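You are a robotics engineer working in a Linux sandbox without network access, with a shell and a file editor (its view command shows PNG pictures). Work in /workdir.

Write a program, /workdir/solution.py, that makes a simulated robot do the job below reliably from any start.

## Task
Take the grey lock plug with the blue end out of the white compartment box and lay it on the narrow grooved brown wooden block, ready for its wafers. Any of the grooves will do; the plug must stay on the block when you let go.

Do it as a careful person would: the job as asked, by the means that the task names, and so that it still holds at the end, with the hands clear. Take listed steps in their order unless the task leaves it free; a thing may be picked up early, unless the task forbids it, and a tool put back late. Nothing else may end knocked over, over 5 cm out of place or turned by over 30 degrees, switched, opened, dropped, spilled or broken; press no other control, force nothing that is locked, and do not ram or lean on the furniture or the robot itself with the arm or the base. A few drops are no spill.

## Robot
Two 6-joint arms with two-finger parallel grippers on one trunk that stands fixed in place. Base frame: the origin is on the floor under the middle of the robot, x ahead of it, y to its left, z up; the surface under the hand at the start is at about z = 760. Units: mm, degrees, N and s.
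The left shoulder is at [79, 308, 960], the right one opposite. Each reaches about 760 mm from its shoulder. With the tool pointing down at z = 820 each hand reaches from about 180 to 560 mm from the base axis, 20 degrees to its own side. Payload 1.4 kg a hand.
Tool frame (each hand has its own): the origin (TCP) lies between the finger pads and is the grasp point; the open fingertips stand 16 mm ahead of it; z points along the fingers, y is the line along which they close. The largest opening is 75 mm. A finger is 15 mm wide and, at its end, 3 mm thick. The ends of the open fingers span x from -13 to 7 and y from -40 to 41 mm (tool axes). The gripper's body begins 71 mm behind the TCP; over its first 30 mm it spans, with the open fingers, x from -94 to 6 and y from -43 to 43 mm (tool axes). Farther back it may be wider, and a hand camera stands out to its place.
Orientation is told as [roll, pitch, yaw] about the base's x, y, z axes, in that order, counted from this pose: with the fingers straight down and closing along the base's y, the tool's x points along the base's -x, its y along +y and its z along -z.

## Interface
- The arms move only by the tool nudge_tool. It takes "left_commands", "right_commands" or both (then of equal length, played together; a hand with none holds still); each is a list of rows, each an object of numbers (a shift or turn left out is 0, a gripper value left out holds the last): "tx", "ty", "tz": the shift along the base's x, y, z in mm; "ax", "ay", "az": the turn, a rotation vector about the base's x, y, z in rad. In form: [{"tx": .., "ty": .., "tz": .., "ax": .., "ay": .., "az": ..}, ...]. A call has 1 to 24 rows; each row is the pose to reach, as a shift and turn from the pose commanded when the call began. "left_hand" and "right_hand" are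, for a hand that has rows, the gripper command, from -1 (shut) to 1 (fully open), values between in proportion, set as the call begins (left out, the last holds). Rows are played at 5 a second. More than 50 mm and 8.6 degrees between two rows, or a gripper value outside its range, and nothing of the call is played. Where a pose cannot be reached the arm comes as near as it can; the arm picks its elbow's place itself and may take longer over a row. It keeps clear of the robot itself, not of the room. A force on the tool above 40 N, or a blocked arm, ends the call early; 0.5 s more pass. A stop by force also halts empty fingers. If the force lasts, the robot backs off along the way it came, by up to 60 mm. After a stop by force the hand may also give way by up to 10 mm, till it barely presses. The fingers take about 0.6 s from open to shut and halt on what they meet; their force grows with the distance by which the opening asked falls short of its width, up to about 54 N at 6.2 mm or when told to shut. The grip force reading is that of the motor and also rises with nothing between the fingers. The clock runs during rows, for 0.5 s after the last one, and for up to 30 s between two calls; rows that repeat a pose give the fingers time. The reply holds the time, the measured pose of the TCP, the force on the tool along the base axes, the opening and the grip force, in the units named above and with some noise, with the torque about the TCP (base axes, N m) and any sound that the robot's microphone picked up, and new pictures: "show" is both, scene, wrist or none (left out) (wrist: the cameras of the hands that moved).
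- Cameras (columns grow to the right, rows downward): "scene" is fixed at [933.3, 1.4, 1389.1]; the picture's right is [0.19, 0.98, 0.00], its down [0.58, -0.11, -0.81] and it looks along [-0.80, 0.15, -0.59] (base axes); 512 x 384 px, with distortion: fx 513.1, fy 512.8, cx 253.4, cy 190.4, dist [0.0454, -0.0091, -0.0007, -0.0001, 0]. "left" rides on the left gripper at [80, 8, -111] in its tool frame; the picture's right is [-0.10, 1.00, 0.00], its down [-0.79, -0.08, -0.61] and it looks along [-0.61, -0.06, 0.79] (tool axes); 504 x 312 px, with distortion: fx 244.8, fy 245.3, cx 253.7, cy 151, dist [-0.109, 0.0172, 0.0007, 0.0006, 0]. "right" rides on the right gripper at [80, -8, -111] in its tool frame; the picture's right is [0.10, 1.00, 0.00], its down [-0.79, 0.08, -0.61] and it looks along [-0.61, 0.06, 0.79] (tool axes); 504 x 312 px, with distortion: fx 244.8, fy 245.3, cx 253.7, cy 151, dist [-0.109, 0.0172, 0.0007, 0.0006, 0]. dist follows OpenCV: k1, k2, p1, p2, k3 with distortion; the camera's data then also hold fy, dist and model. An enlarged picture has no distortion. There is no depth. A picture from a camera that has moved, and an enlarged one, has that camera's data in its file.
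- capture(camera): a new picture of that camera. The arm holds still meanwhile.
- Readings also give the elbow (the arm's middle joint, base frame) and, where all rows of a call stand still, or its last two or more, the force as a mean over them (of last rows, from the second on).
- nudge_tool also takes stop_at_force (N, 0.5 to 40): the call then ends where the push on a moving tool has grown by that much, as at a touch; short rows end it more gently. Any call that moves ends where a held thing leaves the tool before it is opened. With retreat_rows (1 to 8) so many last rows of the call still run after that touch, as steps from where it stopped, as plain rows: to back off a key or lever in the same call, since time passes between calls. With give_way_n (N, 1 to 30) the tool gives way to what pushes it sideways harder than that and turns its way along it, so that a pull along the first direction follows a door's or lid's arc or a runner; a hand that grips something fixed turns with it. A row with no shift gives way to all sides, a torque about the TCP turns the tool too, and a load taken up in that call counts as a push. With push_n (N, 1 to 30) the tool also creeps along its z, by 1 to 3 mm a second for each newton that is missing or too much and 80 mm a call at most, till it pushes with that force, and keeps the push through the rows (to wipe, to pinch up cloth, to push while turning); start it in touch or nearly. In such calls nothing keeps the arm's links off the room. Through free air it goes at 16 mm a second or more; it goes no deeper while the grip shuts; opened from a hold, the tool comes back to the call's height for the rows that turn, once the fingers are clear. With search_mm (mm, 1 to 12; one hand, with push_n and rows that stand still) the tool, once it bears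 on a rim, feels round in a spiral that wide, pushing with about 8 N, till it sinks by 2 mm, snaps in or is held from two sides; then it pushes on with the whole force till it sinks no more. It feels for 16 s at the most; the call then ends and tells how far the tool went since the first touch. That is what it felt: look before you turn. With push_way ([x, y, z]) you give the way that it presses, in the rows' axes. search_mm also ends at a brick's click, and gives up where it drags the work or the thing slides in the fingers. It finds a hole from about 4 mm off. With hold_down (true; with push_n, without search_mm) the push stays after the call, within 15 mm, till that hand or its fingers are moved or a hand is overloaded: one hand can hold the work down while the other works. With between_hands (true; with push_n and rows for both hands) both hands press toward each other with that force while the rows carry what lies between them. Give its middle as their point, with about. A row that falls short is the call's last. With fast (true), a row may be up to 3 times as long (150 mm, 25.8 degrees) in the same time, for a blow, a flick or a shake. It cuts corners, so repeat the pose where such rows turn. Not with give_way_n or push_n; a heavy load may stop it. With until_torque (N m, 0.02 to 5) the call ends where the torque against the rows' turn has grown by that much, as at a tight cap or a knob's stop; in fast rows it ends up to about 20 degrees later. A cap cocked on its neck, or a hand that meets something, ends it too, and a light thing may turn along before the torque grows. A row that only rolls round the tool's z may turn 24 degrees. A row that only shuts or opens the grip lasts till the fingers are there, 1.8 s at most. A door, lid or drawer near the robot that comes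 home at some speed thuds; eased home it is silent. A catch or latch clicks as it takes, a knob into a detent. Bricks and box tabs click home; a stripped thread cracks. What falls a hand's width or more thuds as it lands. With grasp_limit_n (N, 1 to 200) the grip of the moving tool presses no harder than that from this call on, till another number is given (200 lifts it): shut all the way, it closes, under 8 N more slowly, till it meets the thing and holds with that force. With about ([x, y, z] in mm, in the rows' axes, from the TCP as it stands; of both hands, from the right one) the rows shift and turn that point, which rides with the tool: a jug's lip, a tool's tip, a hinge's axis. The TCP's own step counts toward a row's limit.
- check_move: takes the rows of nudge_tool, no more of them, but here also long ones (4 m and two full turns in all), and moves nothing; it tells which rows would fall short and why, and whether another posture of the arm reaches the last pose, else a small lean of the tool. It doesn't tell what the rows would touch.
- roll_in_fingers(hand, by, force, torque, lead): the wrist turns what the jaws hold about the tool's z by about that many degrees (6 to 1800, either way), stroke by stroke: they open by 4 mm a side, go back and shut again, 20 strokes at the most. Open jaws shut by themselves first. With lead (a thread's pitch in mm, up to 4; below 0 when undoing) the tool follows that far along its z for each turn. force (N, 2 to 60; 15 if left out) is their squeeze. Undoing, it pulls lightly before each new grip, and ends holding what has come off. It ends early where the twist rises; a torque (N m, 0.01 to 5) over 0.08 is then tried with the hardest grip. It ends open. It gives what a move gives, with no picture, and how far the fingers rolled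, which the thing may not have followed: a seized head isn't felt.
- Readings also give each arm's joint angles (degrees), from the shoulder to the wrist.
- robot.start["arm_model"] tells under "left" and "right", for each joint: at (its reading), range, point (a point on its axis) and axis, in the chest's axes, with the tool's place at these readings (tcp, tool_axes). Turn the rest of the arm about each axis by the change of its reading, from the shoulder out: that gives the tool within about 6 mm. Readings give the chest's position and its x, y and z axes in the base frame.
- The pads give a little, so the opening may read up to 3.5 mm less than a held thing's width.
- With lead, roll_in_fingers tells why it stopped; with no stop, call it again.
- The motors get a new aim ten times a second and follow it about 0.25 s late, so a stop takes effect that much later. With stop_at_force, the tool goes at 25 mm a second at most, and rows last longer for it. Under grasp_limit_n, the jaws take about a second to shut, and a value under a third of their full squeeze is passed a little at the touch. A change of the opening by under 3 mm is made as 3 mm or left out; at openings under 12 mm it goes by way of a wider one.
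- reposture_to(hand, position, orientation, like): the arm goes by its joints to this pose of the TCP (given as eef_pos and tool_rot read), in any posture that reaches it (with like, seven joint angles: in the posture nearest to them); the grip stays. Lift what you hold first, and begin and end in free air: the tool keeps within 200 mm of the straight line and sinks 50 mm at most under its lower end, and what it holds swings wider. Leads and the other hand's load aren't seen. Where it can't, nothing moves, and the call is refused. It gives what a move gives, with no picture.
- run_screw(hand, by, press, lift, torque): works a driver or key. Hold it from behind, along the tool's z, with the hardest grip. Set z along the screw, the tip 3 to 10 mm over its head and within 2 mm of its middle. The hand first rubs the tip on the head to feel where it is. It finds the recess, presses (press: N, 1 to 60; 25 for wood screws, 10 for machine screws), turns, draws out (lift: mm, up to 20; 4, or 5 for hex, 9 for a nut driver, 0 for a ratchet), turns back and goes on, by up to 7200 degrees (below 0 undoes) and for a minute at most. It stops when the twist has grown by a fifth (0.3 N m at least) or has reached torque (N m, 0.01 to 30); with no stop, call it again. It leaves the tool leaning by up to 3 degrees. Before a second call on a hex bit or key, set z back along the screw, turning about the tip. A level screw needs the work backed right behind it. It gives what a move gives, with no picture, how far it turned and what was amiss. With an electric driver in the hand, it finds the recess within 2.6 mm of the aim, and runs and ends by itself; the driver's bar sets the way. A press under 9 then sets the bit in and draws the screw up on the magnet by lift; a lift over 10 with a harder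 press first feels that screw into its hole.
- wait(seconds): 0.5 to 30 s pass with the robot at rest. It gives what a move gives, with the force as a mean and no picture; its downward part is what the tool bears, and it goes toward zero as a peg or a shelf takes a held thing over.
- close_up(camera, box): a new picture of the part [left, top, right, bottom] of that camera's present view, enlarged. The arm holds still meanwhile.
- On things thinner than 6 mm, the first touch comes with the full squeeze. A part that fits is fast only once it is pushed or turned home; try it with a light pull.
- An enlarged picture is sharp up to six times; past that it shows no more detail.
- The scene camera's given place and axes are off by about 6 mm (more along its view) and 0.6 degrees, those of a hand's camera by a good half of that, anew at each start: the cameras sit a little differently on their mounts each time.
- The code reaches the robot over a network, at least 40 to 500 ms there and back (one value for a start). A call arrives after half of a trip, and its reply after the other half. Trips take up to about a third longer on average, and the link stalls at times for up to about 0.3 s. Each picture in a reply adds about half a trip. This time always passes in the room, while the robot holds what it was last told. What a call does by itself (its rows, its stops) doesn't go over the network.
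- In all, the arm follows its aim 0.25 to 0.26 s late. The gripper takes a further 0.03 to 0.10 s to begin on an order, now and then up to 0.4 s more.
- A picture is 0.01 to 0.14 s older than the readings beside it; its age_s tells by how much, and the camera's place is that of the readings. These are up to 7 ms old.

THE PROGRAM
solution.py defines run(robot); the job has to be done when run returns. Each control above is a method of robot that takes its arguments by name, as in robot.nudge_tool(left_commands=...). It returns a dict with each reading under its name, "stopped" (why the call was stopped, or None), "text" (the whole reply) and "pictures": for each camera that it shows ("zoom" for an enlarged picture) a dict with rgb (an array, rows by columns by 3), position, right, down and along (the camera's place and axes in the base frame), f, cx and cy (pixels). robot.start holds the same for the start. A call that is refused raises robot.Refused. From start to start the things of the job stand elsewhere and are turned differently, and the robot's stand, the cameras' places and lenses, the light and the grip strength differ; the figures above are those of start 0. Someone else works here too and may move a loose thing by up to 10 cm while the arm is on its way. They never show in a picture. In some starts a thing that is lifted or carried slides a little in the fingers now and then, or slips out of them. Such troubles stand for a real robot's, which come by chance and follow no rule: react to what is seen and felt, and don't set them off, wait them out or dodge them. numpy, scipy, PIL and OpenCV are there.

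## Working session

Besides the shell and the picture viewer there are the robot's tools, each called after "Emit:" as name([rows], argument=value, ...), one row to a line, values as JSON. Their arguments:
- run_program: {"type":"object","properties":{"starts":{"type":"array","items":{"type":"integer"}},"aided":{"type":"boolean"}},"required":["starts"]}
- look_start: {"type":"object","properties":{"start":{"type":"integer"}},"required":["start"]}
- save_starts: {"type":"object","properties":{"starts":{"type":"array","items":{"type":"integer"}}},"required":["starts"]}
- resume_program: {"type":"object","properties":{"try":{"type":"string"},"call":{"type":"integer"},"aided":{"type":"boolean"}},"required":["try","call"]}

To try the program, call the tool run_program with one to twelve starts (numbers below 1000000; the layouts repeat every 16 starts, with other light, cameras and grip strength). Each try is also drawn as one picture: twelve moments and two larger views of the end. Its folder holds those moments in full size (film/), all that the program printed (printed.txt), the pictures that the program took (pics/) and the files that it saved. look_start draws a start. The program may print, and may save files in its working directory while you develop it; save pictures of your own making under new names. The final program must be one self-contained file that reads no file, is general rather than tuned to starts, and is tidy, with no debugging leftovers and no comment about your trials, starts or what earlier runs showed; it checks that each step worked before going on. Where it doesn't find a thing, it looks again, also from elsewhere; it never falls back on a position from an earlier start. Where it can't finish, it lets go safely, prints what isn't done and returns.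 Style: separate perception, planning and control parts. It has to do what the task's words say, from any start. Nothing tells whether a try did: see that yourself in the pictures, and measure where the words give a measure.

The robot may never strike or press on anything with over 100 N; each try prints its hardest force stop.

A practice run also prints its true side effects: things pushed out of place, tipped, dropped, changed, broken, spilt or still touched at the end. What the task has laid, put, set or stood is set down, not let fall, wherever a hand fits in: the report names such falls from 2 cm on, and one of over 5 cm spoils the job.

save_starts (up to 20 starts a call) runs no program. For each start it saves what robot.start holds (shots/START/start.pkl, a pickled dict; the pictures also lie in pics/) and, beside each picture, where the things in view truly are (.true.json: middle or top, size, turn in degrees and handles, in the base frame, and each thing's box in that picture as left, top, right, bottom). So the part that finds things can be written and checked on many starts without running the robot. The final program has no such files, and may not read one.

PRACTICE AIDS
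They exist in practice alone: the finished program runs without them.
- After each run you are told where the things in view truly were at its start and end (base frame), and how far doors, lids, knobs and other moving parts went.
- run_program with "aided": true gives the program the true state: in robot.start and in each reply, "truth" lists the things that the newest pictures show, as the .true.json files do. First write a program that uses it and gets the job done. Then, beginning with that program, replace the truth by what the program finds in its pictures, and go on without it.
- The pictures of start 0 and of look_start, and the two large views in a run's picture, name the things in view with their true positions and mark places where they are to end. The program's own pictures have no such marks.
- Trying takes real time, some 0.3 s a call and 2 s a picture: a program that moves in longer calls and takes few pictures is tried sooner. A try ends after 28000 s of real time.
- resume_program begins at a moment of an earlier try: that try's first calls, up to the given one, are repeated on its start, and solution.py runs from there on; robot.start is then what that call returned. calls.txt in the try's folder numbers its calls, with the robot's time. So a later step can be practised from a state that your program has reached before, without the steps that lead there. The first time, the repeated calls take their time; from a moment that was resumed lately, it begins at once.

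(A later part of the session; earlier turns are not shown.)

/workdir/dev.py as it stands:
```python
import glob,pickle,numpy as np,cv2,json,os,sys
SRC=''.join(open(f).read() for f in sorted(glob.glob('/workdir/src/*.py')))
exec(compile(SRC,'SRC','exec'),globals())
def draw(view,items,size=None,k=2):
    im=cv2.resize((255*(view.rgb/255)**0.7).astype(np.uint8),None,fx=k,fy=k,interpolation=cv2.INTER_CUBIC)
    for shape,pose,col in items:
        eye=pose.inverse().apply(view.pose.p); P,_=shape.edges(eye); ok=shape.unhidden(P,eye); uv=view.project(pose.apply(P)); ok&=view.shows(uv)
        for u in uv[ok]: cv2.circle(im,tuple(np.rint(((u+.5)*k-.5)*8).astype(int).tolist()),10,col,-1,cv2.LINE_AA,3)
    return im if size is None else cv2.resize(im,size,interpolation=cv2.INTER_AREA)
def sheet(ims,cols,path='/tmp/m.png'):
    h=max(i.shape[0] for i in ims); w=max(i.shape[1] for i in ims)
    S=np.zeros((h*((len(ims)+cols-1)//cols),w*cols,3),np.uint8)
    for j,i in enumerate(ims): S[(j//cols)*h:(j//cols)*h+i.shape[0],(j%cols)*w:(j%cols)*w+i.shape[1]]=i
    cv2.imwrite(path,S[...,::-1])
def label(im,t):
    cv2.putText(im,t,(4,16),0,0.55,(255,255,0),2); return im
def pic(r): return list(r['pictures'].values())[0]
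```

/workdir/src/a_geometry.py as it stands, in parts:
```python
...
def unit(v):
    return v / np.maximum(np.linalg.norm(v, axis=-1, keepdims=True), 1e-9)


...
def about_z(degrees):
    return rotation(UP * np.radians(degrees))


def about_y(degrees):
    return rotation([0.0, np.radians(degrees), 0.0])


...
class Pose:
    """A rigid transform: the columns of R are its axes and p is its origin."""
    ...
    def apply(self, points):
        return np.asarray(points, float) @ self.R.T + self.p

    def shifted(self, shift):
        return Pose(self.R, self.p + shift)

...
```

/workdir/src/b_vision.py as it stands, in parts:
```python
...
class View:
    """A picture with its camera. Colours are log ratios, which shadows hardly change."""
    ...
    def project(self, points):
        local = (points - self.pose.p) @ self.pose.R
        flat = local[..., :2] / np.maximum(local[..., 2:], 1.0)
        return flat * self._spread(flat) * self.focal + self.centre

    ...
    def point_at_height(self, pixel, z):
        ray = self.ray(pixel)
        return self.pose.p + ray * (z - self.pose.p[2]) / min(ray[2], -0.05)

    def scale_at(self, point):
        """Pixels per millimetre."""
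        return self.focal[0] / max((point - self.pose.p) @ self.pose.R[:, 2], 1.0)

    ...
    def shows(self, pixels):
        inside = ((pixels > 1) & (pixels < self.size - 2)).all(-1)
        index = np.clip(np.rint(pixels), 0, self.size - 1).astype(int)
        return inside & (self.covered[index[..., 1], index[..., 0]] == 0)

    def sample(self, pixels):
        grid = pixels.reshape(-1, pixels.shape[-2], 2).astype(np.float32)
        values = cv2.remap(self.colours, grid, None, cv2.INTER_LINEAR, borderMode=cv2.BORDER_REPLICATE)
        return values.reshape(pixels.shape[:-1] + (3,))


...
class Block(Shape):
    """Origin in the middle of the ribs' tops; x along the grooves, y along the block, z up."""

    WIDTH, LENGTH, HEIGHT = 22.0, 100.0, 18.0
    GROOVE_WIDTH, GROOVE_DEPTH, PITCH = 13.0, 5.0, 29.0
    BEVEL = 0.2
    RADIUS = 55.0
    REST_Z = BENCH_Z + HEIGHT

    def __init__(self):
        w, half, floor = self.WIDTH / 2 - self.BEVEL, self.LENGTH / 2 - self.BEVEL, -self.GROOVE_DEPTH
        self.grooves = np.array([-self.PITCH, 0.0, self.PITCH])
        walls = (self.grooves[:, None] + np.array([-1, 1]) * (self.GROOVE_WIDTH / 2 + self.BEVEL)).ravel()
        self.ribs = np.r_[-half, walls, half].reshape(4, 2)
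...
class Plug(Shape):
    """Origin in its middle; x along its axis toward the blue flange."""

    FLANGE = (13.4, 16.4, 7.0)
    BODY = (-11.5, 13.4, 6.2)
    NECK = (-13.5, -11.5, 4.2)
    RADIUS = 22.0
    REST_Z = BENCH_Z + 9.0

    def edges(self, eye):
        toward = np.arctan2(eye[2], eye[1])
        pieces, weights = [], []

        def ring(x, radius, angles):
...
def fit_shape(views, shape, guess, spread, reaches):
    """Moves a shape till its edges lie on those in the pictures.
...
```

View /tmp/m.png

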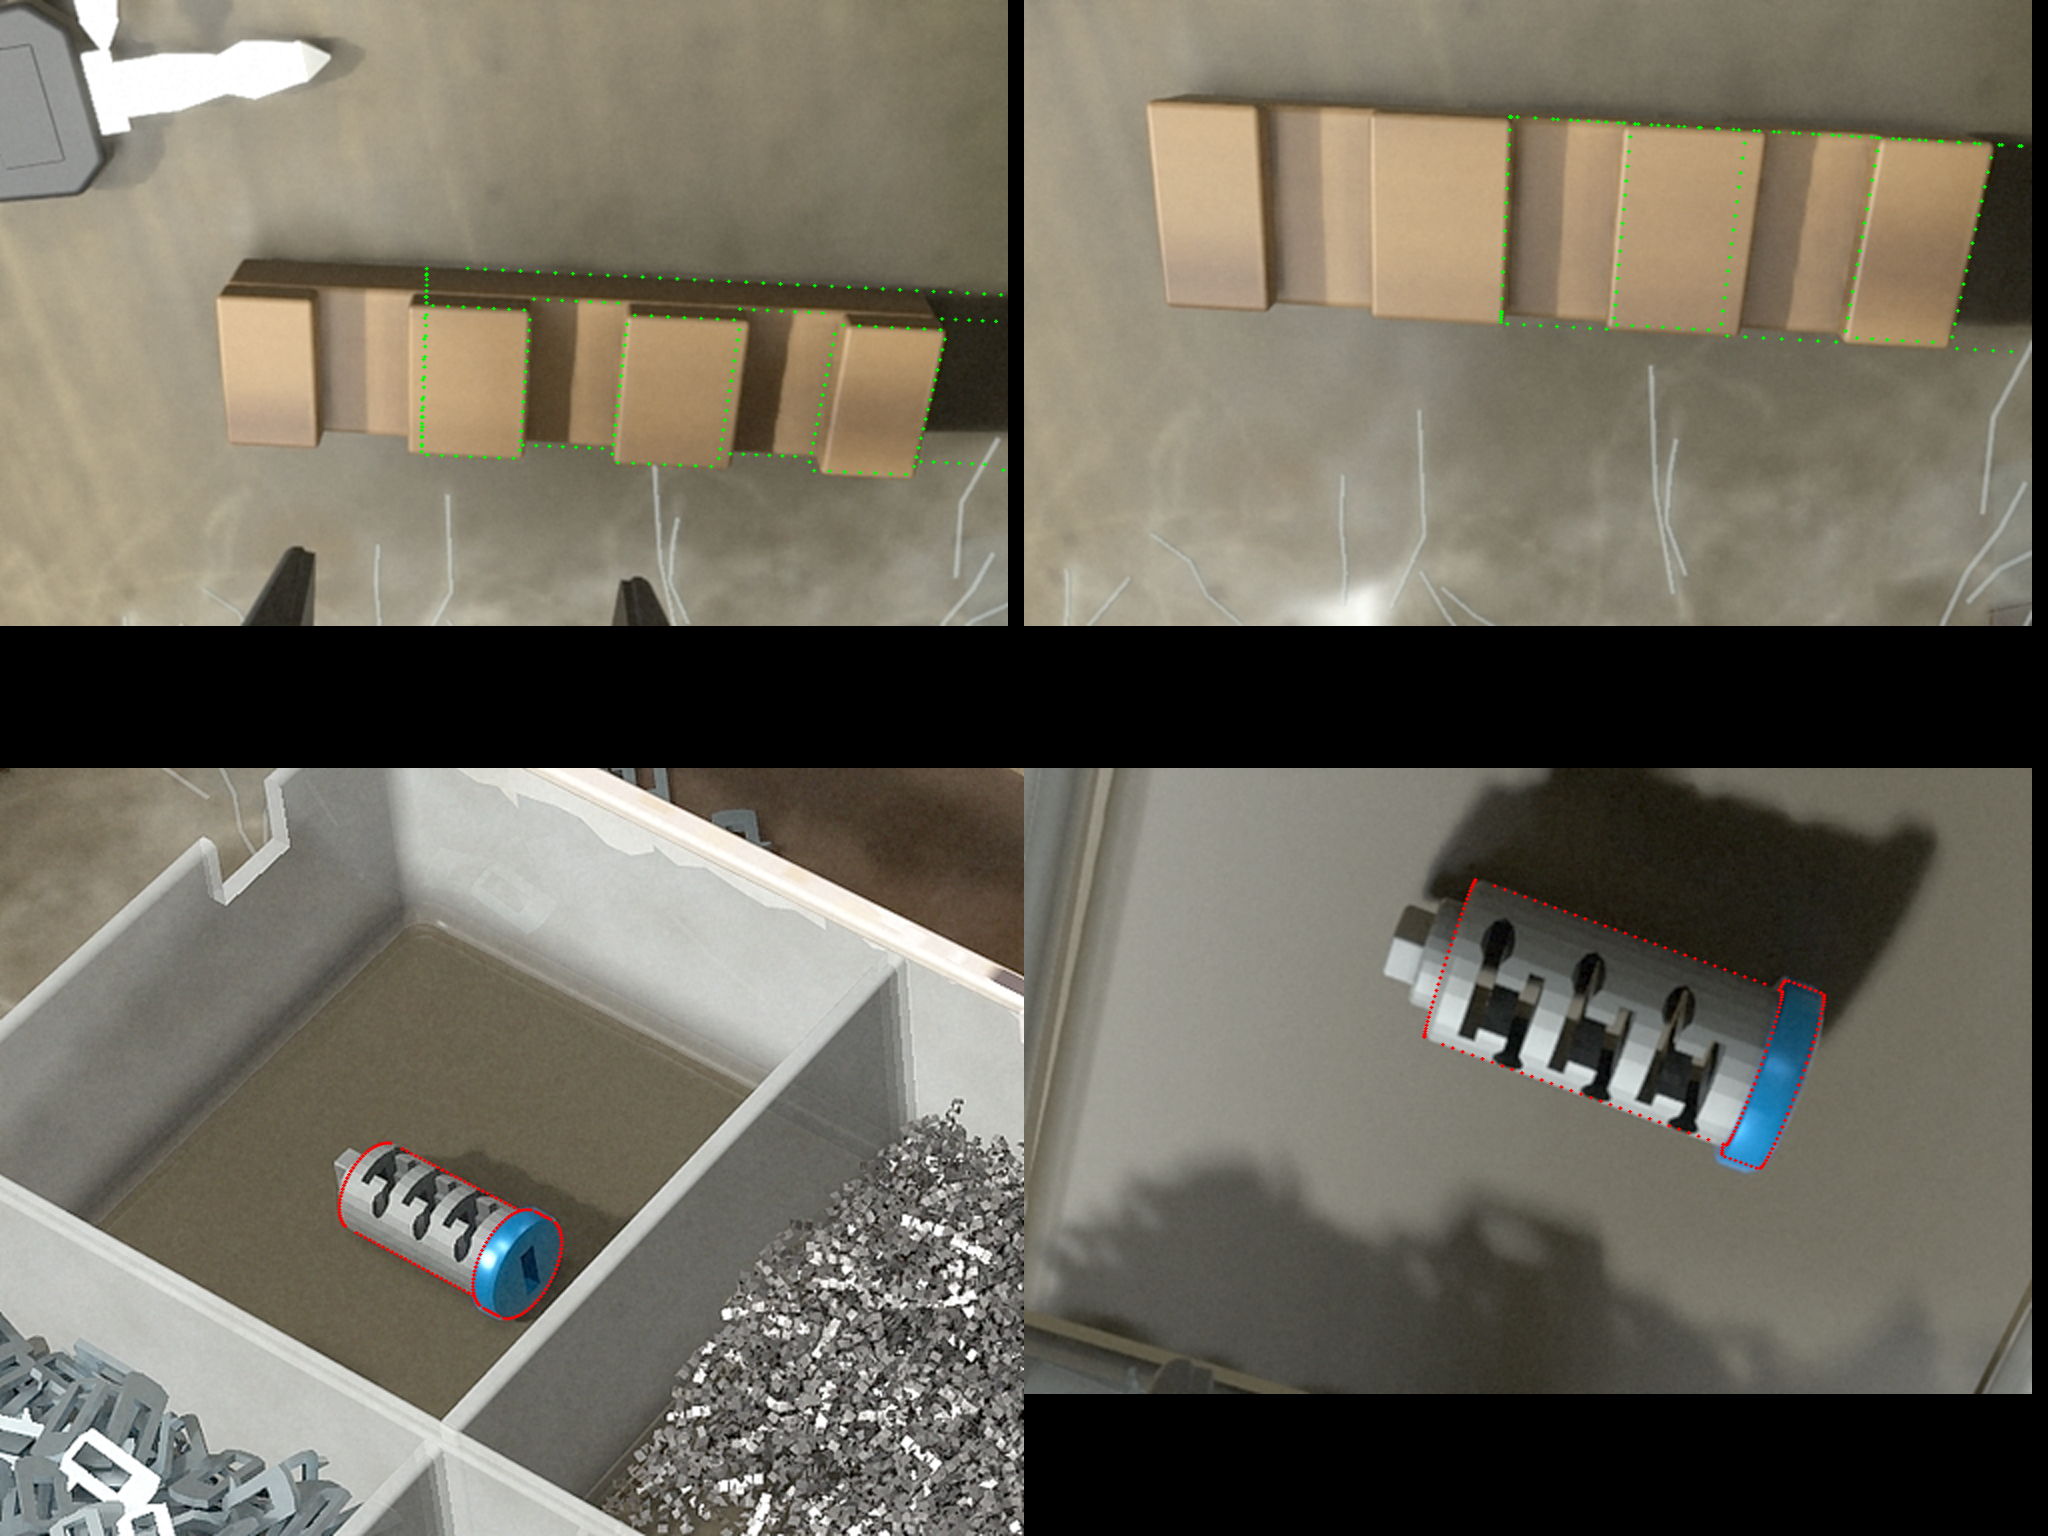

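```bash
cd /workdir && cat > src/c_detect.py <<'EOF'
# ---------------------------------------------------------------------------
# Perception: finding the plug and the block
# ---------------------------------------------------------------------------

WORK_AREA = np.array([[120.0, -520.0], [680.0, 520.0]])
COARSE = (4.0, 3.0, 2.0, 1.5, 1.0)
FINE = (1.2, 0.8, 0.6, 0.5, 0.5)


def in_work_area(point):
    return bool(((point[:2] > WORK_AREA[0]) & (point[:2] < WORK_AREA[1])).all())


def brownness(colours):
    return colours[..., View.RED] - 0.4 * colours[..., View.BLUE]


def block_candidates(view, count=3):
    """Places where a block-sized bar is browner than all round it: (score, pose), best first."""
    cell, height = 2.0, Block.REST_Z - 5
    xs, ys = (np.arange(low - 60, high + 60, cell) for low, high in WORK_AREA.T)
    ground = np.stack(np.broadcast_arrays(xs[:, None], ys, height), -1)
    valid = view.shows(view.project(ground)) & ((ground - view.pose.p) @ view.pose.R[:, 2] > 50)
    if valid.sum() < 500:
        return []
    crop = ndimage.find_objects(valid.astype(int))[0]
    ground, valid = ground[crop], valid[crop].astype(np.float32)
    brown = brownness(view.sample(view.project(ground))).astype(np.float32) * valid
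    reach = np.arange(-34, 35) * cell
    parts = [((-8, 8), (y, y + 24)) for y in (-48, -24, 0, 24)]
    parts += [(x, y) for x in ((-28, -18), (18, 28)) for y in ((-48, 0), (0, 48))]
    parts += [((-9, 9), y) for y in ((-66, -56), (56, 66))]
    best, best_heading = np.full(valid.shape, -1.0), np.zeros(valid.shape)
    for heading in range(0, 180, 6):
        local = np.stack(np.broadcast_arrays(reach[:, None], reach, 0.0), -1) @ about_z(heading)
        means = []
        for (x0, x1), (y0, y1) in parts:
            x, y = local[..., 0], local[..., 1]
            kernel = ((x >= x0) & (x <= x1) & (y >= y0) & (y <= y1)).astype(np.float32)
            total, cover = (cv2.filter2D(image, -1, kernel / kernel.sum(), borderType=cv2.BORDER_CONSTANT)
                            for image in (brown, valid))
            means.append(np.where(cover > 0.3, total / np.maximum(cover, 0.3), np.nan))
        inside, outside = np.array(means[:4]), np.array(means[4:])
        known = ~np.isnan(outside)
        level = np.nansum(outside, 0) / np.maximum(known.sum(0), 1)
        outside = np.sort(np.where(known, outside, level), axis=0)
        score = (inside.min(0) - outside[-2]) + (inside.mean(0) - level)
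        score = np.where(known.sum(0) >= 4, np.nan_to_num(score, nan=-1.0), -1.0)
        best_heading[score > best] = heading
        best = np.maximum(best, score)
    peaks = np.argwhere((best == ndimage.maximum_filter(best, 25)) & (best > 0.06))
    found = [(best[i, j], Pose(about_z(best_heading[i, j]), ground[i, j] + 5 * UP)) for i, j in peaks]
    return sorted((item for item in found if in_work_area(item[1].p)), key=lambda item: -item[0])[:count]


def ribs_are_brown(view, block, pose):
    """Guards against a fit that is off by one groove: each rib in sight must look like wood."""
    xs = np.linspace(-8, 8, 5)[:, None]
    ribs = [np.stack(np.broadcast_arrays(xs, np.linspace(low + 2, high - 2, 5), 0.0), -1)
            for low, high in block.ribs]
    around = np.array([[(x, y, -block.HEIGHT) for y in np.linspace(-60, 60, 9)] for x in (-42, -34, 34, 42)])

    def level(points):
        pixels = view.project(pose.apply(points))
        shown = view.shows(pixels)
        return np.median(brownness(view.sample(pixels))[shown]) if shown.sum() >= 4 else np.nan

    levels, bench = np.array([level(rib) for rib in ribs]), level(around)
    if np.isnan(levels[[0, 3]]).any():
        return False
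    return bool(np.isnan(bench) or np.nanmin(levels) - bench > 0.3 * max(np.nanmax(levels) - bench, 0.1))


def best_of_fits(views, shape, guesses, spread, keep=3):
    rough = sorted((fit_shape(views, shape, guess, spread, COARSE) for guess in guesses),
                   key=lambda fit: -fit.support)
    fine = [fit_shape(views, shape, fit.pose, spread, FINE) for fit in rough[:keep]]
    return sorted(fine, key=lambda fit: -fit.support)


def block_in(view, expected=None):
    """The block's pose in a close-up, or None."""
    block, spread = Block(), (12, 12, 12, 4, 4, 6)

    def seeds():
        if expected is not None:
            yield expected
        yield from (pose for _, pose in block_candidates(view, 2))

    for seed in seeds():
        shifts = [(0, 0), (-4, 0), (4, 0), (0, -4), (0, 4)]
        guesses = [seed.shifted(seed.R @ (x, y, 0)) for x, y in shifts]
        sight = unit(seed.p - view.pose.p)
        guesses += [seed.shifted(sight * depth) for depth in (-12, 12)]
        for fit in best_of_fits([view], block, guesses, spread):
            if fit.support > 0.42 and fit.seen > 0.5 and ribs_are_brown(view, block, fit.pose):
                return fit
    return None


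def flange_candidates(view, count=4):
    """Small spots that are much bluer than all round them: (score, place), best first."""
    blue = view.colours[..., View.BLUE]
    middle = view.point_at_height(view.size / 2, Plug.REST_Z)
    size = int(np.clip(22 * view.scale_at(middle), 13, 201)) | 1
    rise = blue - cv2.morphologyEx(blue, cv2.MORPH_OPEN, np.ones((size, size), np.uint8))
    score = cv2.GaussianBlur(np.minimum(rise, blue - np.median(blue) - 0.1), (0, 0), size / 25)
    found = []
    for row, column in np.argwhere((score == ndimage.maximum_filter(score, size)) & (score > 0.3)):
        parts, _ = ndimage.label(score > 0.6 * score[row, column])
        pixel = np.argwhere(parts == parts[row, column]).mean(0)[::-1]
        place = view.point_at_height(pixel, Plug.REST_Z + 2)
        if in_work_area(place):
            found.append((score[row, column], place))
    return sorted(found, key=lambda item: -item[0])[:count]


def plug_in(view, expected=None):
    """The pose of a lying plug in a close-up, or None."""
    plug, spread = Plug(), (10, 10, 10, 0.1, 4, 10)
    flange_x = np.mean(plug.FLANGE[:2])
    for score, place in flange_candidates(view, 2):
        if score < 0.6:
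            break
        headings, sight = range(0, 360, 20), unit(place - view.pose.p)
        if expected is not None and np.linalg.norm(np.cross(expected.p - place, sight)) < 30:
            place = place + sight * ((expected.apply((flange_x, 0, 2)) - place) @ sight)
        axes = [about_z(heading) @ about_y(-2) for heading in headings]
        guesses = [Pose(R, place - R @ (flange_x, 0, 2)) for R in axes]
        fit = best_of_fits([view], plug, guesses, spread)[0]
        if fit.support > 0.5 and fit.seen > 0.6:
            return fit
    return None


EOF
cat > /tmp/v.py <<'EOF'
exec(open('/workdir/dev.py').read())
import time
for i in range(16):
    d=pickle.load(open(f'shots/{i}/start.pkl','rb')); T={}
    for c in ('scene','left','right'):
        for t in json.load(open(f'shots/{i}/pics/000_{c}.true.json'))['things']: T[t['name']]=np.array(t['centre'])
    s=f'{i}'
    for c in ('scene','right','left'):
        v=View(d['pictures'][c]); t0=time.time()
        s+=f' |{c[0]} B '+' '.join(f"{a:.2f}"+('*' if np.linalg.norm((p.p-T['grooved block'])[:2])<35 else '') for a,p in block_candidates(v,2))
        s+=' P '+' '.join(f"{a:.2f}"+('*' if np.linalg.norm((p-T['lock plug'])[:2])<45 else '') for a,p in flange_candidates(v,3))
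    print(s)
print(time.time()-t0)
EOF
python3 /tmp/v.py
```

```text
0 |s B 0.82 0.65 P 1.46* 0.45 0.44 |r B 0.47* 0.42 P 0.80* 0.51 0.40 |l B 0.37 0.36 P 
1 |s B 0.62* 0.44 P 1.01* 0.41 0.37 |r B 0.57* 0.32 P 0.52 0.51 0.50 |l B 0.44 0.37* P 0.68*
2 |s B 0.50* 0.38 P 1.52* 0.42 0.39 |r B 0.45 0.43* P 0.56 0.55 0.55* |l B 0.63 0.44 P 0.67* 0.55 0.53
3 |s B 0.56* 0.43 P 1.37* 0.50 0.46 |r B 0.50* 0.39 P 0.51 0.50* 0.49 |l B 0.50 0.46 P 0.64* 0.53 0.51
4 |s B 0.57* 0.36 P 1.38* 0.37 0.33 |r B 0.52* 0.46 P 0.60* 0.55 0.54 |l B 0.47 0.45* P 0.64* 0.35
5 |s B 0.74 0.61* P 0.70* 0.52 0.52 |r B 0.59* 0.36 P 0.60* 0.53 0.53 |l B 0.51 0.49 P 0.62* 0.55 0.47
6 |s B 0.63* 0.41 P 0.99* 0.38 0.35 |r B 0.54* 0.33 P 0.59* 0.51 0.51 |l B 0.47* 0.28 P 0.63* 0.54 0.53
7 |s B 0.64* 0.39 P 1.58* 0.45 0.34 |r B 0.53* 0.48 P 0.63* 0.52 0.52 |l B 0.45 0.42* P 0.70* 0.56 0.50
8 |s B 0.36* 0.32 P 0.53* |r B 0.49 0.40* P 0.61* 0.55 0.55 |l B 0.37 0.20 P 0.36 0.34
9 |s B 0.57 0.53* P 0.94* 0.40 0.31 |r B 0.56* 0.35 P 0.54* 0.53 0.51 |l B 0.54 0.50 P 0.68* 0.54 0.42
10 |s B 0.56* 0.37 P 0.85* 0.48 0.47 |r B 0.49* 0.39 P 0.69* 0.51 0.50 |l B 0.52 0.38 P 0.65* 0.50 0.47
11 |s B 0.46* 0.41 P 1.34* 0.41 0.36 |r B 0.46* 0.36 P 0.79* 0.58 0.46 |l B 0.30 0.24 P 0.49 0.48 0.35
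12 |s B 0.51* 0.36 P 1.41* |r B 0.40 0.32 P 0.52* 0.51 0.51 |l B 0.62 0.47* P 0.58* 0.50 0.47
13 |s B 0.57* 0.38 P 1.39* 0.35 |r B 0.55* 0.46 P 0.55* 0.50 0.50 |l B 0.60 0.58 P 0.57* 0.51 0.48
14 |s B 0.48* 0.39 P 0.76* 0.42 0.35 |r B 0.39 0.39 P 0.55 0.54 0.54* |l B 0.41 0.38 P 0.60* 0.54 0.54
15 |s B 0.66 0.60 P 1.30* 0.47 0.39 |r B 0.45* 0.39 P 0.60* 0.53 0.51 |l B 0.32 0.25 P 0.51 0.43 0.39
2.962864875793457
```

```bash
cd /workdir && python3 - <<'EOF'
s=open('src/c_detect.py').read()
i=s.index('def block_candidates'); j=s.index('def ribs_are_brown')
s=s[:i]+'''def block_candidates(view, count=3):
    """Places where a block-sized bar is browner than all round it: (score, pose), best first."""
    cell, height = 2.0, Block.REST_Z - 5
    xs, ys = (np.arange(low - 60, high + 60, cell) for low, high in WORK_AREA.T)
    ground = np.stack(np.broadcast_arrays(xs, ys[:, None], height), -1)
    valid = view.shows(view.project(ground)) & ((ground - view.pose.p) @ view.pose.R[:, 2] > 50)
    if valid.sum() < 500:
        return []
    crop = ndimage.find_objects(valid.astype(int))[0]
    ground, valid = ground[crop], valid[crop]
    brown = brownness(view.sample(view.project(ground)))
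    brown = np.maximum(brown, np.percentile(brown[valid], 40))
    layers = np.dstack([brown * valid, valid]).astype(np.float32)
    rows, columns = valid.shape
    side = int(np.hypot(rows, columns))

    # Patches in the block's axes as (middle, size): four on the block and six round it.
    patches = [((0, y), (18, 26)) for y in (-36, -12, 12, 36)]
    patches += [((x, y), (10, 50)) for x in (-24, 24) for y in (-24, 24)]
    patches += [((0, y), (18, 10)) for y in (-62, 62)]
    best, best_heading = np.full(valid.shape, -1.0), np.zeros(valid.shape)
    for heading in range(0, 180, 6):
        turn = cv2.getRotationMatrix2D((columns / 2, rows / 2), heading, 1.0)
        turn[:, 2] += (side - columns) / 2, (side - rows) / 2
        turned = cv2.warpAffine(layers, turn, (side, side))
        means = {}
        for size in {size for _, size in patches}:
            total, cover = cv2.split(cv2.blur(turned, (int(size[0] / cell), int(size[1] / cell))))
            means[size] = np.where(cover > 0.3, total / np.maximum(cover, 0.3), np.nan)
        levels = np.array([np.roll(means[size], (-int(y / cell), -int(x / cell)), (0, 1))
                           for (x, y), size in patches])
        inside, outside = levels[:4], levels[4:]
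        known = ~np.isnan(outside)
        usual = np.nansum(outside, 0) / np.maximum(known.sum(0, dtype=np.float32), 1)
        brownest = np.where(known, outside, usual).max(0)
        score = (inside.min(0) - (brownest + usual) / 2) + (inside.mean(0) - usual)
        score = np.where(known.sum(0) >= 4, np.nan_to_num(score, nan=-1.0), -1.0).astype(np.float32)
        score = cv2.warpAffine(score, turn, (columns, rows), flags=cv2.WARP_INVERSE_MAP | cv2.INTER_LINEAR)
        best_heading[score > best] = heading
        best = np.maximum(best, score)
    peaks = np.argwhere((best == ndimage.maximum_filter(best, 25)) & (best > 0.1))
    found = [(best[i, j], Pose(about_z(best_heading[i, j]), ground[i, j] + 5 * UP)) for i, j in peaks]
    return sorted((item for item in found if in_work_area(item[1].p)), key=lambda item: -item[0])[:count]


'''+s[j:]
s=s.replace('''    blue = view.colours[..., View.BLUE]
''','''    blue = 0.3 * view.colours[..., View.BLUE] - view.colours[..., View.RED]
''')
s=s.replace("(score > 0.3)","(score > 0.2)")
open('src/c_detect.py','w').write(s)
EOF
python3 /tmp/v.py
```

```text
0 |s B 0.53* 0.36 P 1.47* 0.32 0.31 |r B 0.48* 0.28 P 0.67* 0.40 0.29 |l B 0.34 0.27 P 
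1 |s B 0.62* 0.34 P 0.97* 0.30 0.27 |r B 0.53* 0.27 P 0.38* 0.38 0.37 |l B 0.38* 0.34 P 0.54*
2 |s B 0.51* 0.34 P 1.52* 0.29 0.27 |r B 0.42* 0.27 P 0.43* 0.41 0.41 |l B 0.48 0.30* P 0.55* 0.43 0.40
3 |s B 0.56* 0.26 P 1.36* 0.35 0.34 |r B 0.50* 0.26 P 0.37* 0.37 0.36 |l B 0.37 0.37* P 0.50* 0.38 0.37
4 |s B 0.58* 0.28 P 1.40* 0.28 0.22 |r B 0.52* 0.25 P 0.47* 0.39 0.38 |l B 0.44* 0.39 P 0.52* 0.21
5 |s B 0.62* 0.29 P 0.63* 0.39 0.38 |r B 0.56* 0.24 P 0.46* 0.40 0.38 |l B 0.41* 0.40 P 0.51* 0.39 0.22
6 |s B 0.64* 0.35 P 0.96* 0.30 0.28 |r B 0.55* 0.27 P 0.46* 0.38 0.38 |l B 0.45* 0.29 P 0.52* 0.39 0.37
7 |s B 0.66* 0.30 P 1.64* 0.31 0.25 |r B 0.54* 0.28 P 0.49* 0.39 0.39 |l B 0.40* 0.37 P 0.58* 0.40 0.37
8 |s B 0.33* 0.32 P 0.43* |r B 0.40* 0.25 P 0.50* 0.43 0.43 |l B 0.23 0.22 P 0.27 0.20
9 |s B 0.56* 0.31 P 0.89* 0.27 0.21 |r B 0.54* 0.24 P 0.40* 0.38 0.36 |l B 0.42 0.39 P 0.59* 0.38 0.28
10 |s B 0.54* 0.30 P 0.79* 0.34 0.34 |r B 0.47* 0.28 P 0.58* 0.37 0.37 |l B 0.40 0.33 P 0.52* 0.36 0.36
11 |s B 0.48* 0.32 P 1.34* 0.30 0.24 |r B 0.44* 0.26 P 0.66* 0.40 0.40 |l B 0.29 0.21 P 0.35 0.34 0.26
12 |s B 0.53* 0.29 P 1.42* |r B 0.24 0.24 P 0.39* 0.38 0.38 |l B 0.50 0.46* P 0.47* 0.36 0.33
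13 |s B 0.54* 0.31 P 1.38* 0.26 0.21 |r B 0.54* 0.24 P 0.43* 0.35 0.35 |l B 0.46 0.44 P 0.49* 0.37 0.34
14 |s B 0.51* 0.35 P 0.68* 0.29 0.28 |r B 0.23 0.23 P 0.40* 0.39 0.39 |l B 0.34 0.30 P 0.47* 0.42 0.40
15 |s B 0.50* 0.37 P 1.30* 0.34 0.28 |r B 0.43* 0.29 P 0.48* 0.39 0.39 |l B 0.30 0.30 P 0.35 0.31 0.28
0.4110891819000244
```

```bash
cd /workdir && cat > /tmp/v.py <<'EOF'
exec(open('/workdir/dev.py').read())
import time
FB=[];FP=[]
def e(f): return 'None' if f is None else f"{f.support:.2f} {f.seen:.2f} {f.pose.p.round(0)} {Rotation.from_matrix(f.pose.R).as_euler('xyz',degrees=True).round(0)}"
for s in range(16,24):
    log=dict(pickle.load(open(f'runs/006_start{s}/log.pkl','rb'))); t0=time.time()
    o=[]
    for n in ('sb','b880','b830','b812'):
        v=View(pic(log[n])); f=block_in(v); o.append(e(f))
        if f: FB.append((v,f,n))
    print(s,'B',' | '.join(o)); o=[]
    for n in ('sp','p880','p840'):
        v=View(pic(log[n])); f=plug_in(v); o.append(e(f))
        if f: FP.append((v,f,n))
    print(s,'P',' | '.join(o),round(time.time()-t0,1))
def tune(cls,F,params,spread):
    def sc(): return np.mean([fit_shape([v],cls(),f.pose,spread,(0.8,0.5,0.5)).support for v,f,n in F])
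    for rep in range(2):
      for name,idx,st in params:
        def get(): x=getattr(cls,name); return x if idx is None else x[idx]
        def put(val):
            if idx is None: setattr(cls,name,val)
            else:
                x=list(getattr(cls,name)); x[idx]=val; setattr(cls,name,tuple(x))
                if cls is Plug: Plug.BODY=(Plug.BODY[0],Plug.FLANGE[0],Plug.BODY[2])
        x0=get(); r=[]
        for k in range(-2,3): put(x0+k*st); r.append(sc())
        put(x0+(int(np.argmax(r))-2)*st); print(name,idx,round(get(),2),np.round(r,3))
tune(Block,[x for x in FB if x[2]!='sb'][::2],[('GROOVE_WIDTH',None,.3),('GROOVE_DEPTH',None,.4),('PITCH',None,.25),('BEVEL',None,.15)],(12,12,12,4,4,6))
tune(Plug,FP[::2],[('FLANGE',0,.2),('FLANGE',2,.1),('BODY',0,.3),('BODY',2,.1)],(10,10,10,.1,4,10))
EOF
python3 /tmp/v.py
```

```text
16 B 0.59 1.00 [ 289. -129.  783.] [ 1. -0. 31.] | 0.57 1.00 [ 289. -113.  774.] [ 2. -4. 35.] | 0.55 1.00 [ 287. -115.  774.] [ 3. -4. 35.] | None
16 P 0.71 1.00 [375. -24. 764.] [-0.  1. 47.] | 0.62 1.00 [379.  -8. 767.] [-0. -1. 44.] | None 0.7
17 B None | 0.58 1.00 [378. -44. 778.] [  3.  -4. 108.] | 0.53 1.00 [379. -46. 778.] [ -1.  -5. 107.] | 0.56 1.00 [381. -45. 777.] [  3.  -4. 108.]
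17 P 0.62 1.00 [462.  51. 776.] [-0. -5. 46.] | 0.60 1.00 [441.  41. 767.] [-0.  1. 40.] | 0.68 1.00 [454.  44. 761.] [-0. -2. 42.] 0.7
18 B 0.54 1.00 [ 356. -127.  783.] [ 2.  2. 49.] | 0.59 1.00 [ 363. -111.  778.] [-1. -5. 53.] | None | None
18 P 0.51 1.00 [419.  11. 779.] [-0. -4. 44.] | 0.77 1.00 [419.  29. 772.] [-0.  0. 46.] | 0.61 0.77 [420.  30. 772.] [-0. -0. 46.] 0.7
19 B 0.60 1.00 [326. -75. 780.] [ 1.  1. 26.] | 0.62 1.00 [326. -75. 787.] [ 3.  1. 28.] | None | 0.56 1.00 [324. -73. 784.] [-1.  1. 27.]
19 P 0.72 1.00 [411.  15. 763.] [-0. -0. 46.] | 0.77 1.00 [413.  15. 778.] [-0.  2. 46.] | 0.57 1.00 [422.  27. 759.] [-0. -4. 42.] 0.7
20 B 0.57 1.00 [282. -47. 778.] [ 0.  1. 28.] | 0.62 1.00 [277. -49. 777.] [ 1. -1. 31.] | 0.51 1.00 [275. -49. 777.] [-3.  2. 29.] | None
20 P 0.75 1.00 [420.  16. 769.] [-0. -4. 45.] | 0.65 1.00 [418.  18. 768.] [-0. -0. 43.] | 0.69 1.00 [423.  22. 761.] [-0. -3. 46.] 0.7
21 B 0.59 1.00 [257. -56. 773.] [ 1.  1. 47.] | 0.55 1.00 [264. -45. 781.] [ 3. -3. 44.] | 0.47 0.78 [326. -48. 779.] [-2. -3. 39.] | None
21 P 0.71 1.00 [409.  10. 767.] [-0. -4. 44.] | 0.77 1.00 [414.  21. 773.] [-0.  1. 42.] | 0.77 1.00 [412.  20. 774.] [-0. -0. 42.] 0.7
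22 B 0.68 1.00 [349. -89. 780.] [-1. -0. 85.] | 0.59 1.00 [327. -97. 776.] [ 3. -0. 88.] | 0.56 1.00 [329. -96. 776.] [ 3. -1. 88.] | 0.55 1.00 [328. -94. 775.] [ 0. -1. 87.]
22 P 0.72 1.00 [455. -23. 755.] [-0. -4. 44.] | 0.60 1.00 [447. -32. 765.] [-0.  0. 42.] | 0.70 1.00 [454. -30. 760.] [-0. -2. 47.] 0.7
23 B 0.59 1.00 [312. -51. 777.] [ 1.  1. 54.] | 0.53 1.00 [318. -43. 778.] [ 1. -1. 56.] | 0.49 1.00 [318. -42. 778.] [-3. -2. 53.] | 0.49 1.00 [318. -43. 778.] [-3. -2. 53.]
23 P 0.76 1.00 [418.   4. 772.] [-0. -4. 45.] | 0.58 1.00 [418.  11. 771.] [ 0.  1. 41.] | 0.52 1.00 [420.  11. 776.] [-0. -5. 46.] 0.7
GROOVE_WIDTH None 12.4 [0.578 0.576 0.571 0.555 0.54 ]
GROOVE_DEPTH None 5.8 [0.568 0.57  0.578 0.597 0.632]
PITCH None 29.5 [0.598 0.617 0.632 0.644 0.646]
BEVEL None 0.5 [0.607 0.635 0.646 0.673 0.689]
GROOVE_WIDTH None 12.4 [0.646 0.681 0.689 0.668 0.637]
GROOVE_DEPTH None 6.2 [0.641 0.661 0.689 0.704 0.7  ]
PITCH None 29.75 [0.625 0.667 0.704 0.705 0.678]
BEVEL None 0.35 [0.672 0.718 0.705 0.659 0.586]
FLANGE 0 13.4 [0.665 0.673 0.677 0.673 0.666]
FLANGE 2 7.1 [0.666 0.673 0.677 0.678 0.676]
BODY 0 -10.9 [0.653 0.671 0.678 0.684 0.692]
BODY 2 6.2 [0.659 0.682 0.692 0.691 0.68 ]
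FLANGE 0 13.6 [0.666 0.68  0.692 0.693 0.685]
FLANGE 2 7.1 [0.685 0.689 0.693 0.69  0.683]
BODY 0 -10.6 [0.678 0.685 0.693 0.694 0.685]
BODY 2 6.2 [0.672 0.69  0.694 0.685 0.674]
```

```bash
cd /workdir && sed -i 's/= 13.0, 5.0, 29.0/= 12.6, 6.0, 30.0/; s/BEVEL = 0.2/BEVEL = 0.3/; s/FLANGE = (13.4, 16.4, 7.0)/FLANGE = (13.5, 16.4, 7.1)/; s/BODY = (-11.5, 13.4, 6.2)/BODY = (-10.5, 13.5, 6.2)/; s/NECK = (-13.5, -11.5, 4.2)/NECK = (-13.0, -10.5, 4.2)/' src/b_vision.py && sed -i "s/'GROOVE_WIDTH',None,.3/'GROOVE_WIDTH',None,.15/; s/'GROOVE_DEPTH',None,.4/'GROOVE_DEPTH',None,.2/; s/'PITCH',None,.25/'PITCH',None,.1/; s/'BEVEL',None,.15/'BEVEL',None,.07/; s/\[::2\]//g; s/range(2):/range(1):/" /tmp/v.py && cat >> /tmp/v.py <<'EOF'
sheet([draw(v,[(Block(),f.pose,(0,255,0))]) for v,f,n in FB if n=='b812'][1:3]+[draw(v,[(Plug(),f.pose,(255,0,0))]) for v,f,n in FP if n=='p840'][1:5:3],2)
EOF
python3 /tmp/v.py
```

```text
16 B 0.77 1.00 [ 291. -129.  786.] [ 0.  1. 31.] | 0.74 1.00 [ 289. -114.  775.] [ 3. -4. 35.] | 0.72 1.00 [ 287. -115.  775.] [ 2. -4. 35.] | 0.43 1.00 [ 280. -116.  782.] [-2. -6. 32.]
16 P 0.74 1.00 [382. -28. 783.] [-0.  1. 47.] | 0.61 1.00 [378.  -9. 769.] [-0.  0. 45.] | 0.80 1.00 [378. -13. 770.] [-0. -2. 49.] 0.7
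17 B 0.43 1.00 [385. -41. 781.] [ -1.   1. 110.] | 0.72 1.00 [378. -45. 778.] [  3.  -5. 108.] | 0.74 1.00 [380. -45. 778.] [  3.  -5. 108.] | 0.75 1.00 [381. -46. 777.] [  3.  -5. 108.]
17 P 0.60 1.00 [462.  51. 775.] [ 1. -7. 46.] | 0.61 1.00 [445.  45. 759.] [-0.  2. 43.] | 0.68 1.00 [452.  43. 764.] [-0. -5. 42.] 0.7
18 B 0.75 1.00 [ 361. -123.  789.] [-0.  2. 52.] | 0.78 1.00 [ 363. -111.  778.] [-0. -5. 53.] | None | None
18 P 0.50 1.00 [418.  11. 777.] [-0. -6. 44.] | 0.78 1.00 [418.  28. 774.] [-0. -3. 46.] | 0.69 0.75 [418.  27. 774.] [-0. -9. 45.] 0.7
19 B 0.78 1.00 [327. -75. 783.] [ 0.  1. 26.] | 0.74 1.00 [327. -75. 785.] [-0. -2. 27.] | 0.49 1.00 [323. -73. 781.] [ 3. -8. 26.] | 0.71 1.00 [324. -72. 784.] [-1. -3. 27.]
19 P 0.75 1.00 [417.  11. 781.] [-0. -0. 46.] | 0.71 1.00 [414.  17. 776.] [-0.  3. 46.] | 0.82 1.00 [412.  14. 779.] [-0. -3. 46.] 0.7
20 B 0.74 1.00 [284. -47. 780.] [-0.  1. 29.] | 0.78 1.00 [276. -50. 777.] [ 1. -1. 31.] | 0.68 1.00 [276. -50. 777.] [ 1.  1. 31.] | None
20 P 0.65 1.00 [414.  16. 761.] [-0. -6. 44.] | 0.66 1.00 [418.  18. 767.] [-0. -2. 43.] | 0.71 1.00 [421.  20. 764.] [-0. -2. 46.] 0.7
21 B 0.73 1.00 [264. -58. 780.] [-0.  2. 47.] | 0.78 1.00 [265. -45. 780.] [ 1. -3. 43.] | None | None
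21 P 0.71 1.00 [414.   7. 775.] [-0. -1. 46.] | 0.78 1.00 [413.  21. 775.] [-0. -1. 42.] | 0.81 1.00 [412.  19. 774.] [-0. -3. 41.] 0.7
22 B 0.71 1.00 [358. -90. 787.] [-2. -0. 85.] | 0.76 1.00 [327. -97. 777.] [ 3. -1. 88.] | 0.77 1.00 [329. -96. 776.] [ 3. -1. 88.] | 0.76 1.00 [329. -95. 776.] [ 3. -1. 88.]
22 P 0.74 1.00 [463. -25. 764.] [-0. -2. 46.] | 0.55 1.00 [451. -28. 754.] [-0.  3. 40.] | 0.67 1.00 [451. -32. 765.] [-0. -0. 45.] 0.7
23 B 0.75 1.00 [316. -51. 782.] [ 0.  2. 55.] | 0.71 1.00 [318. -43. 779.] [ 0. -1. 56.] | 0.69 1.00 [319. -43. 779.] [ 0. -2. 55.] | 0.67 1.00 [319. -44. 778.] [ 0. -2. 56.]
23 P 0.77 1.00 [422.   4. 778.] [-0. -2. 46.] | 0.69 1.00 [417.   9. 775.] [-0.  1. 46.] | 0.65 1.00 [425.  17. 761.] [-0. -1. 44.] 0.7
GROOVE_WIDTH None 12.75 [0.682 0.696 0.707 0.711 0.708]
GROOVE_DEPTH None 6.4 [0.68  0.697 0.711 0.721 0.729]
PITCH None 29.9 [0.729 0.732 0.729 0.72  0.704]
BEVEL None 0.3 [0.703 0.725 0.732 0.722 0.699]
FLANGE 0 13.7 [0.668 0.686 0.698 0.7   0.694]
FLANGE 2 7.1 [0.693 0.699 0.7   0.698 0.692]
BODY 0 -10.5 [0.696 0.698 0.7   0.696 0.692]
BODY 2 6.2 [0.684 0.699 0.7   0.691 0.685]
```

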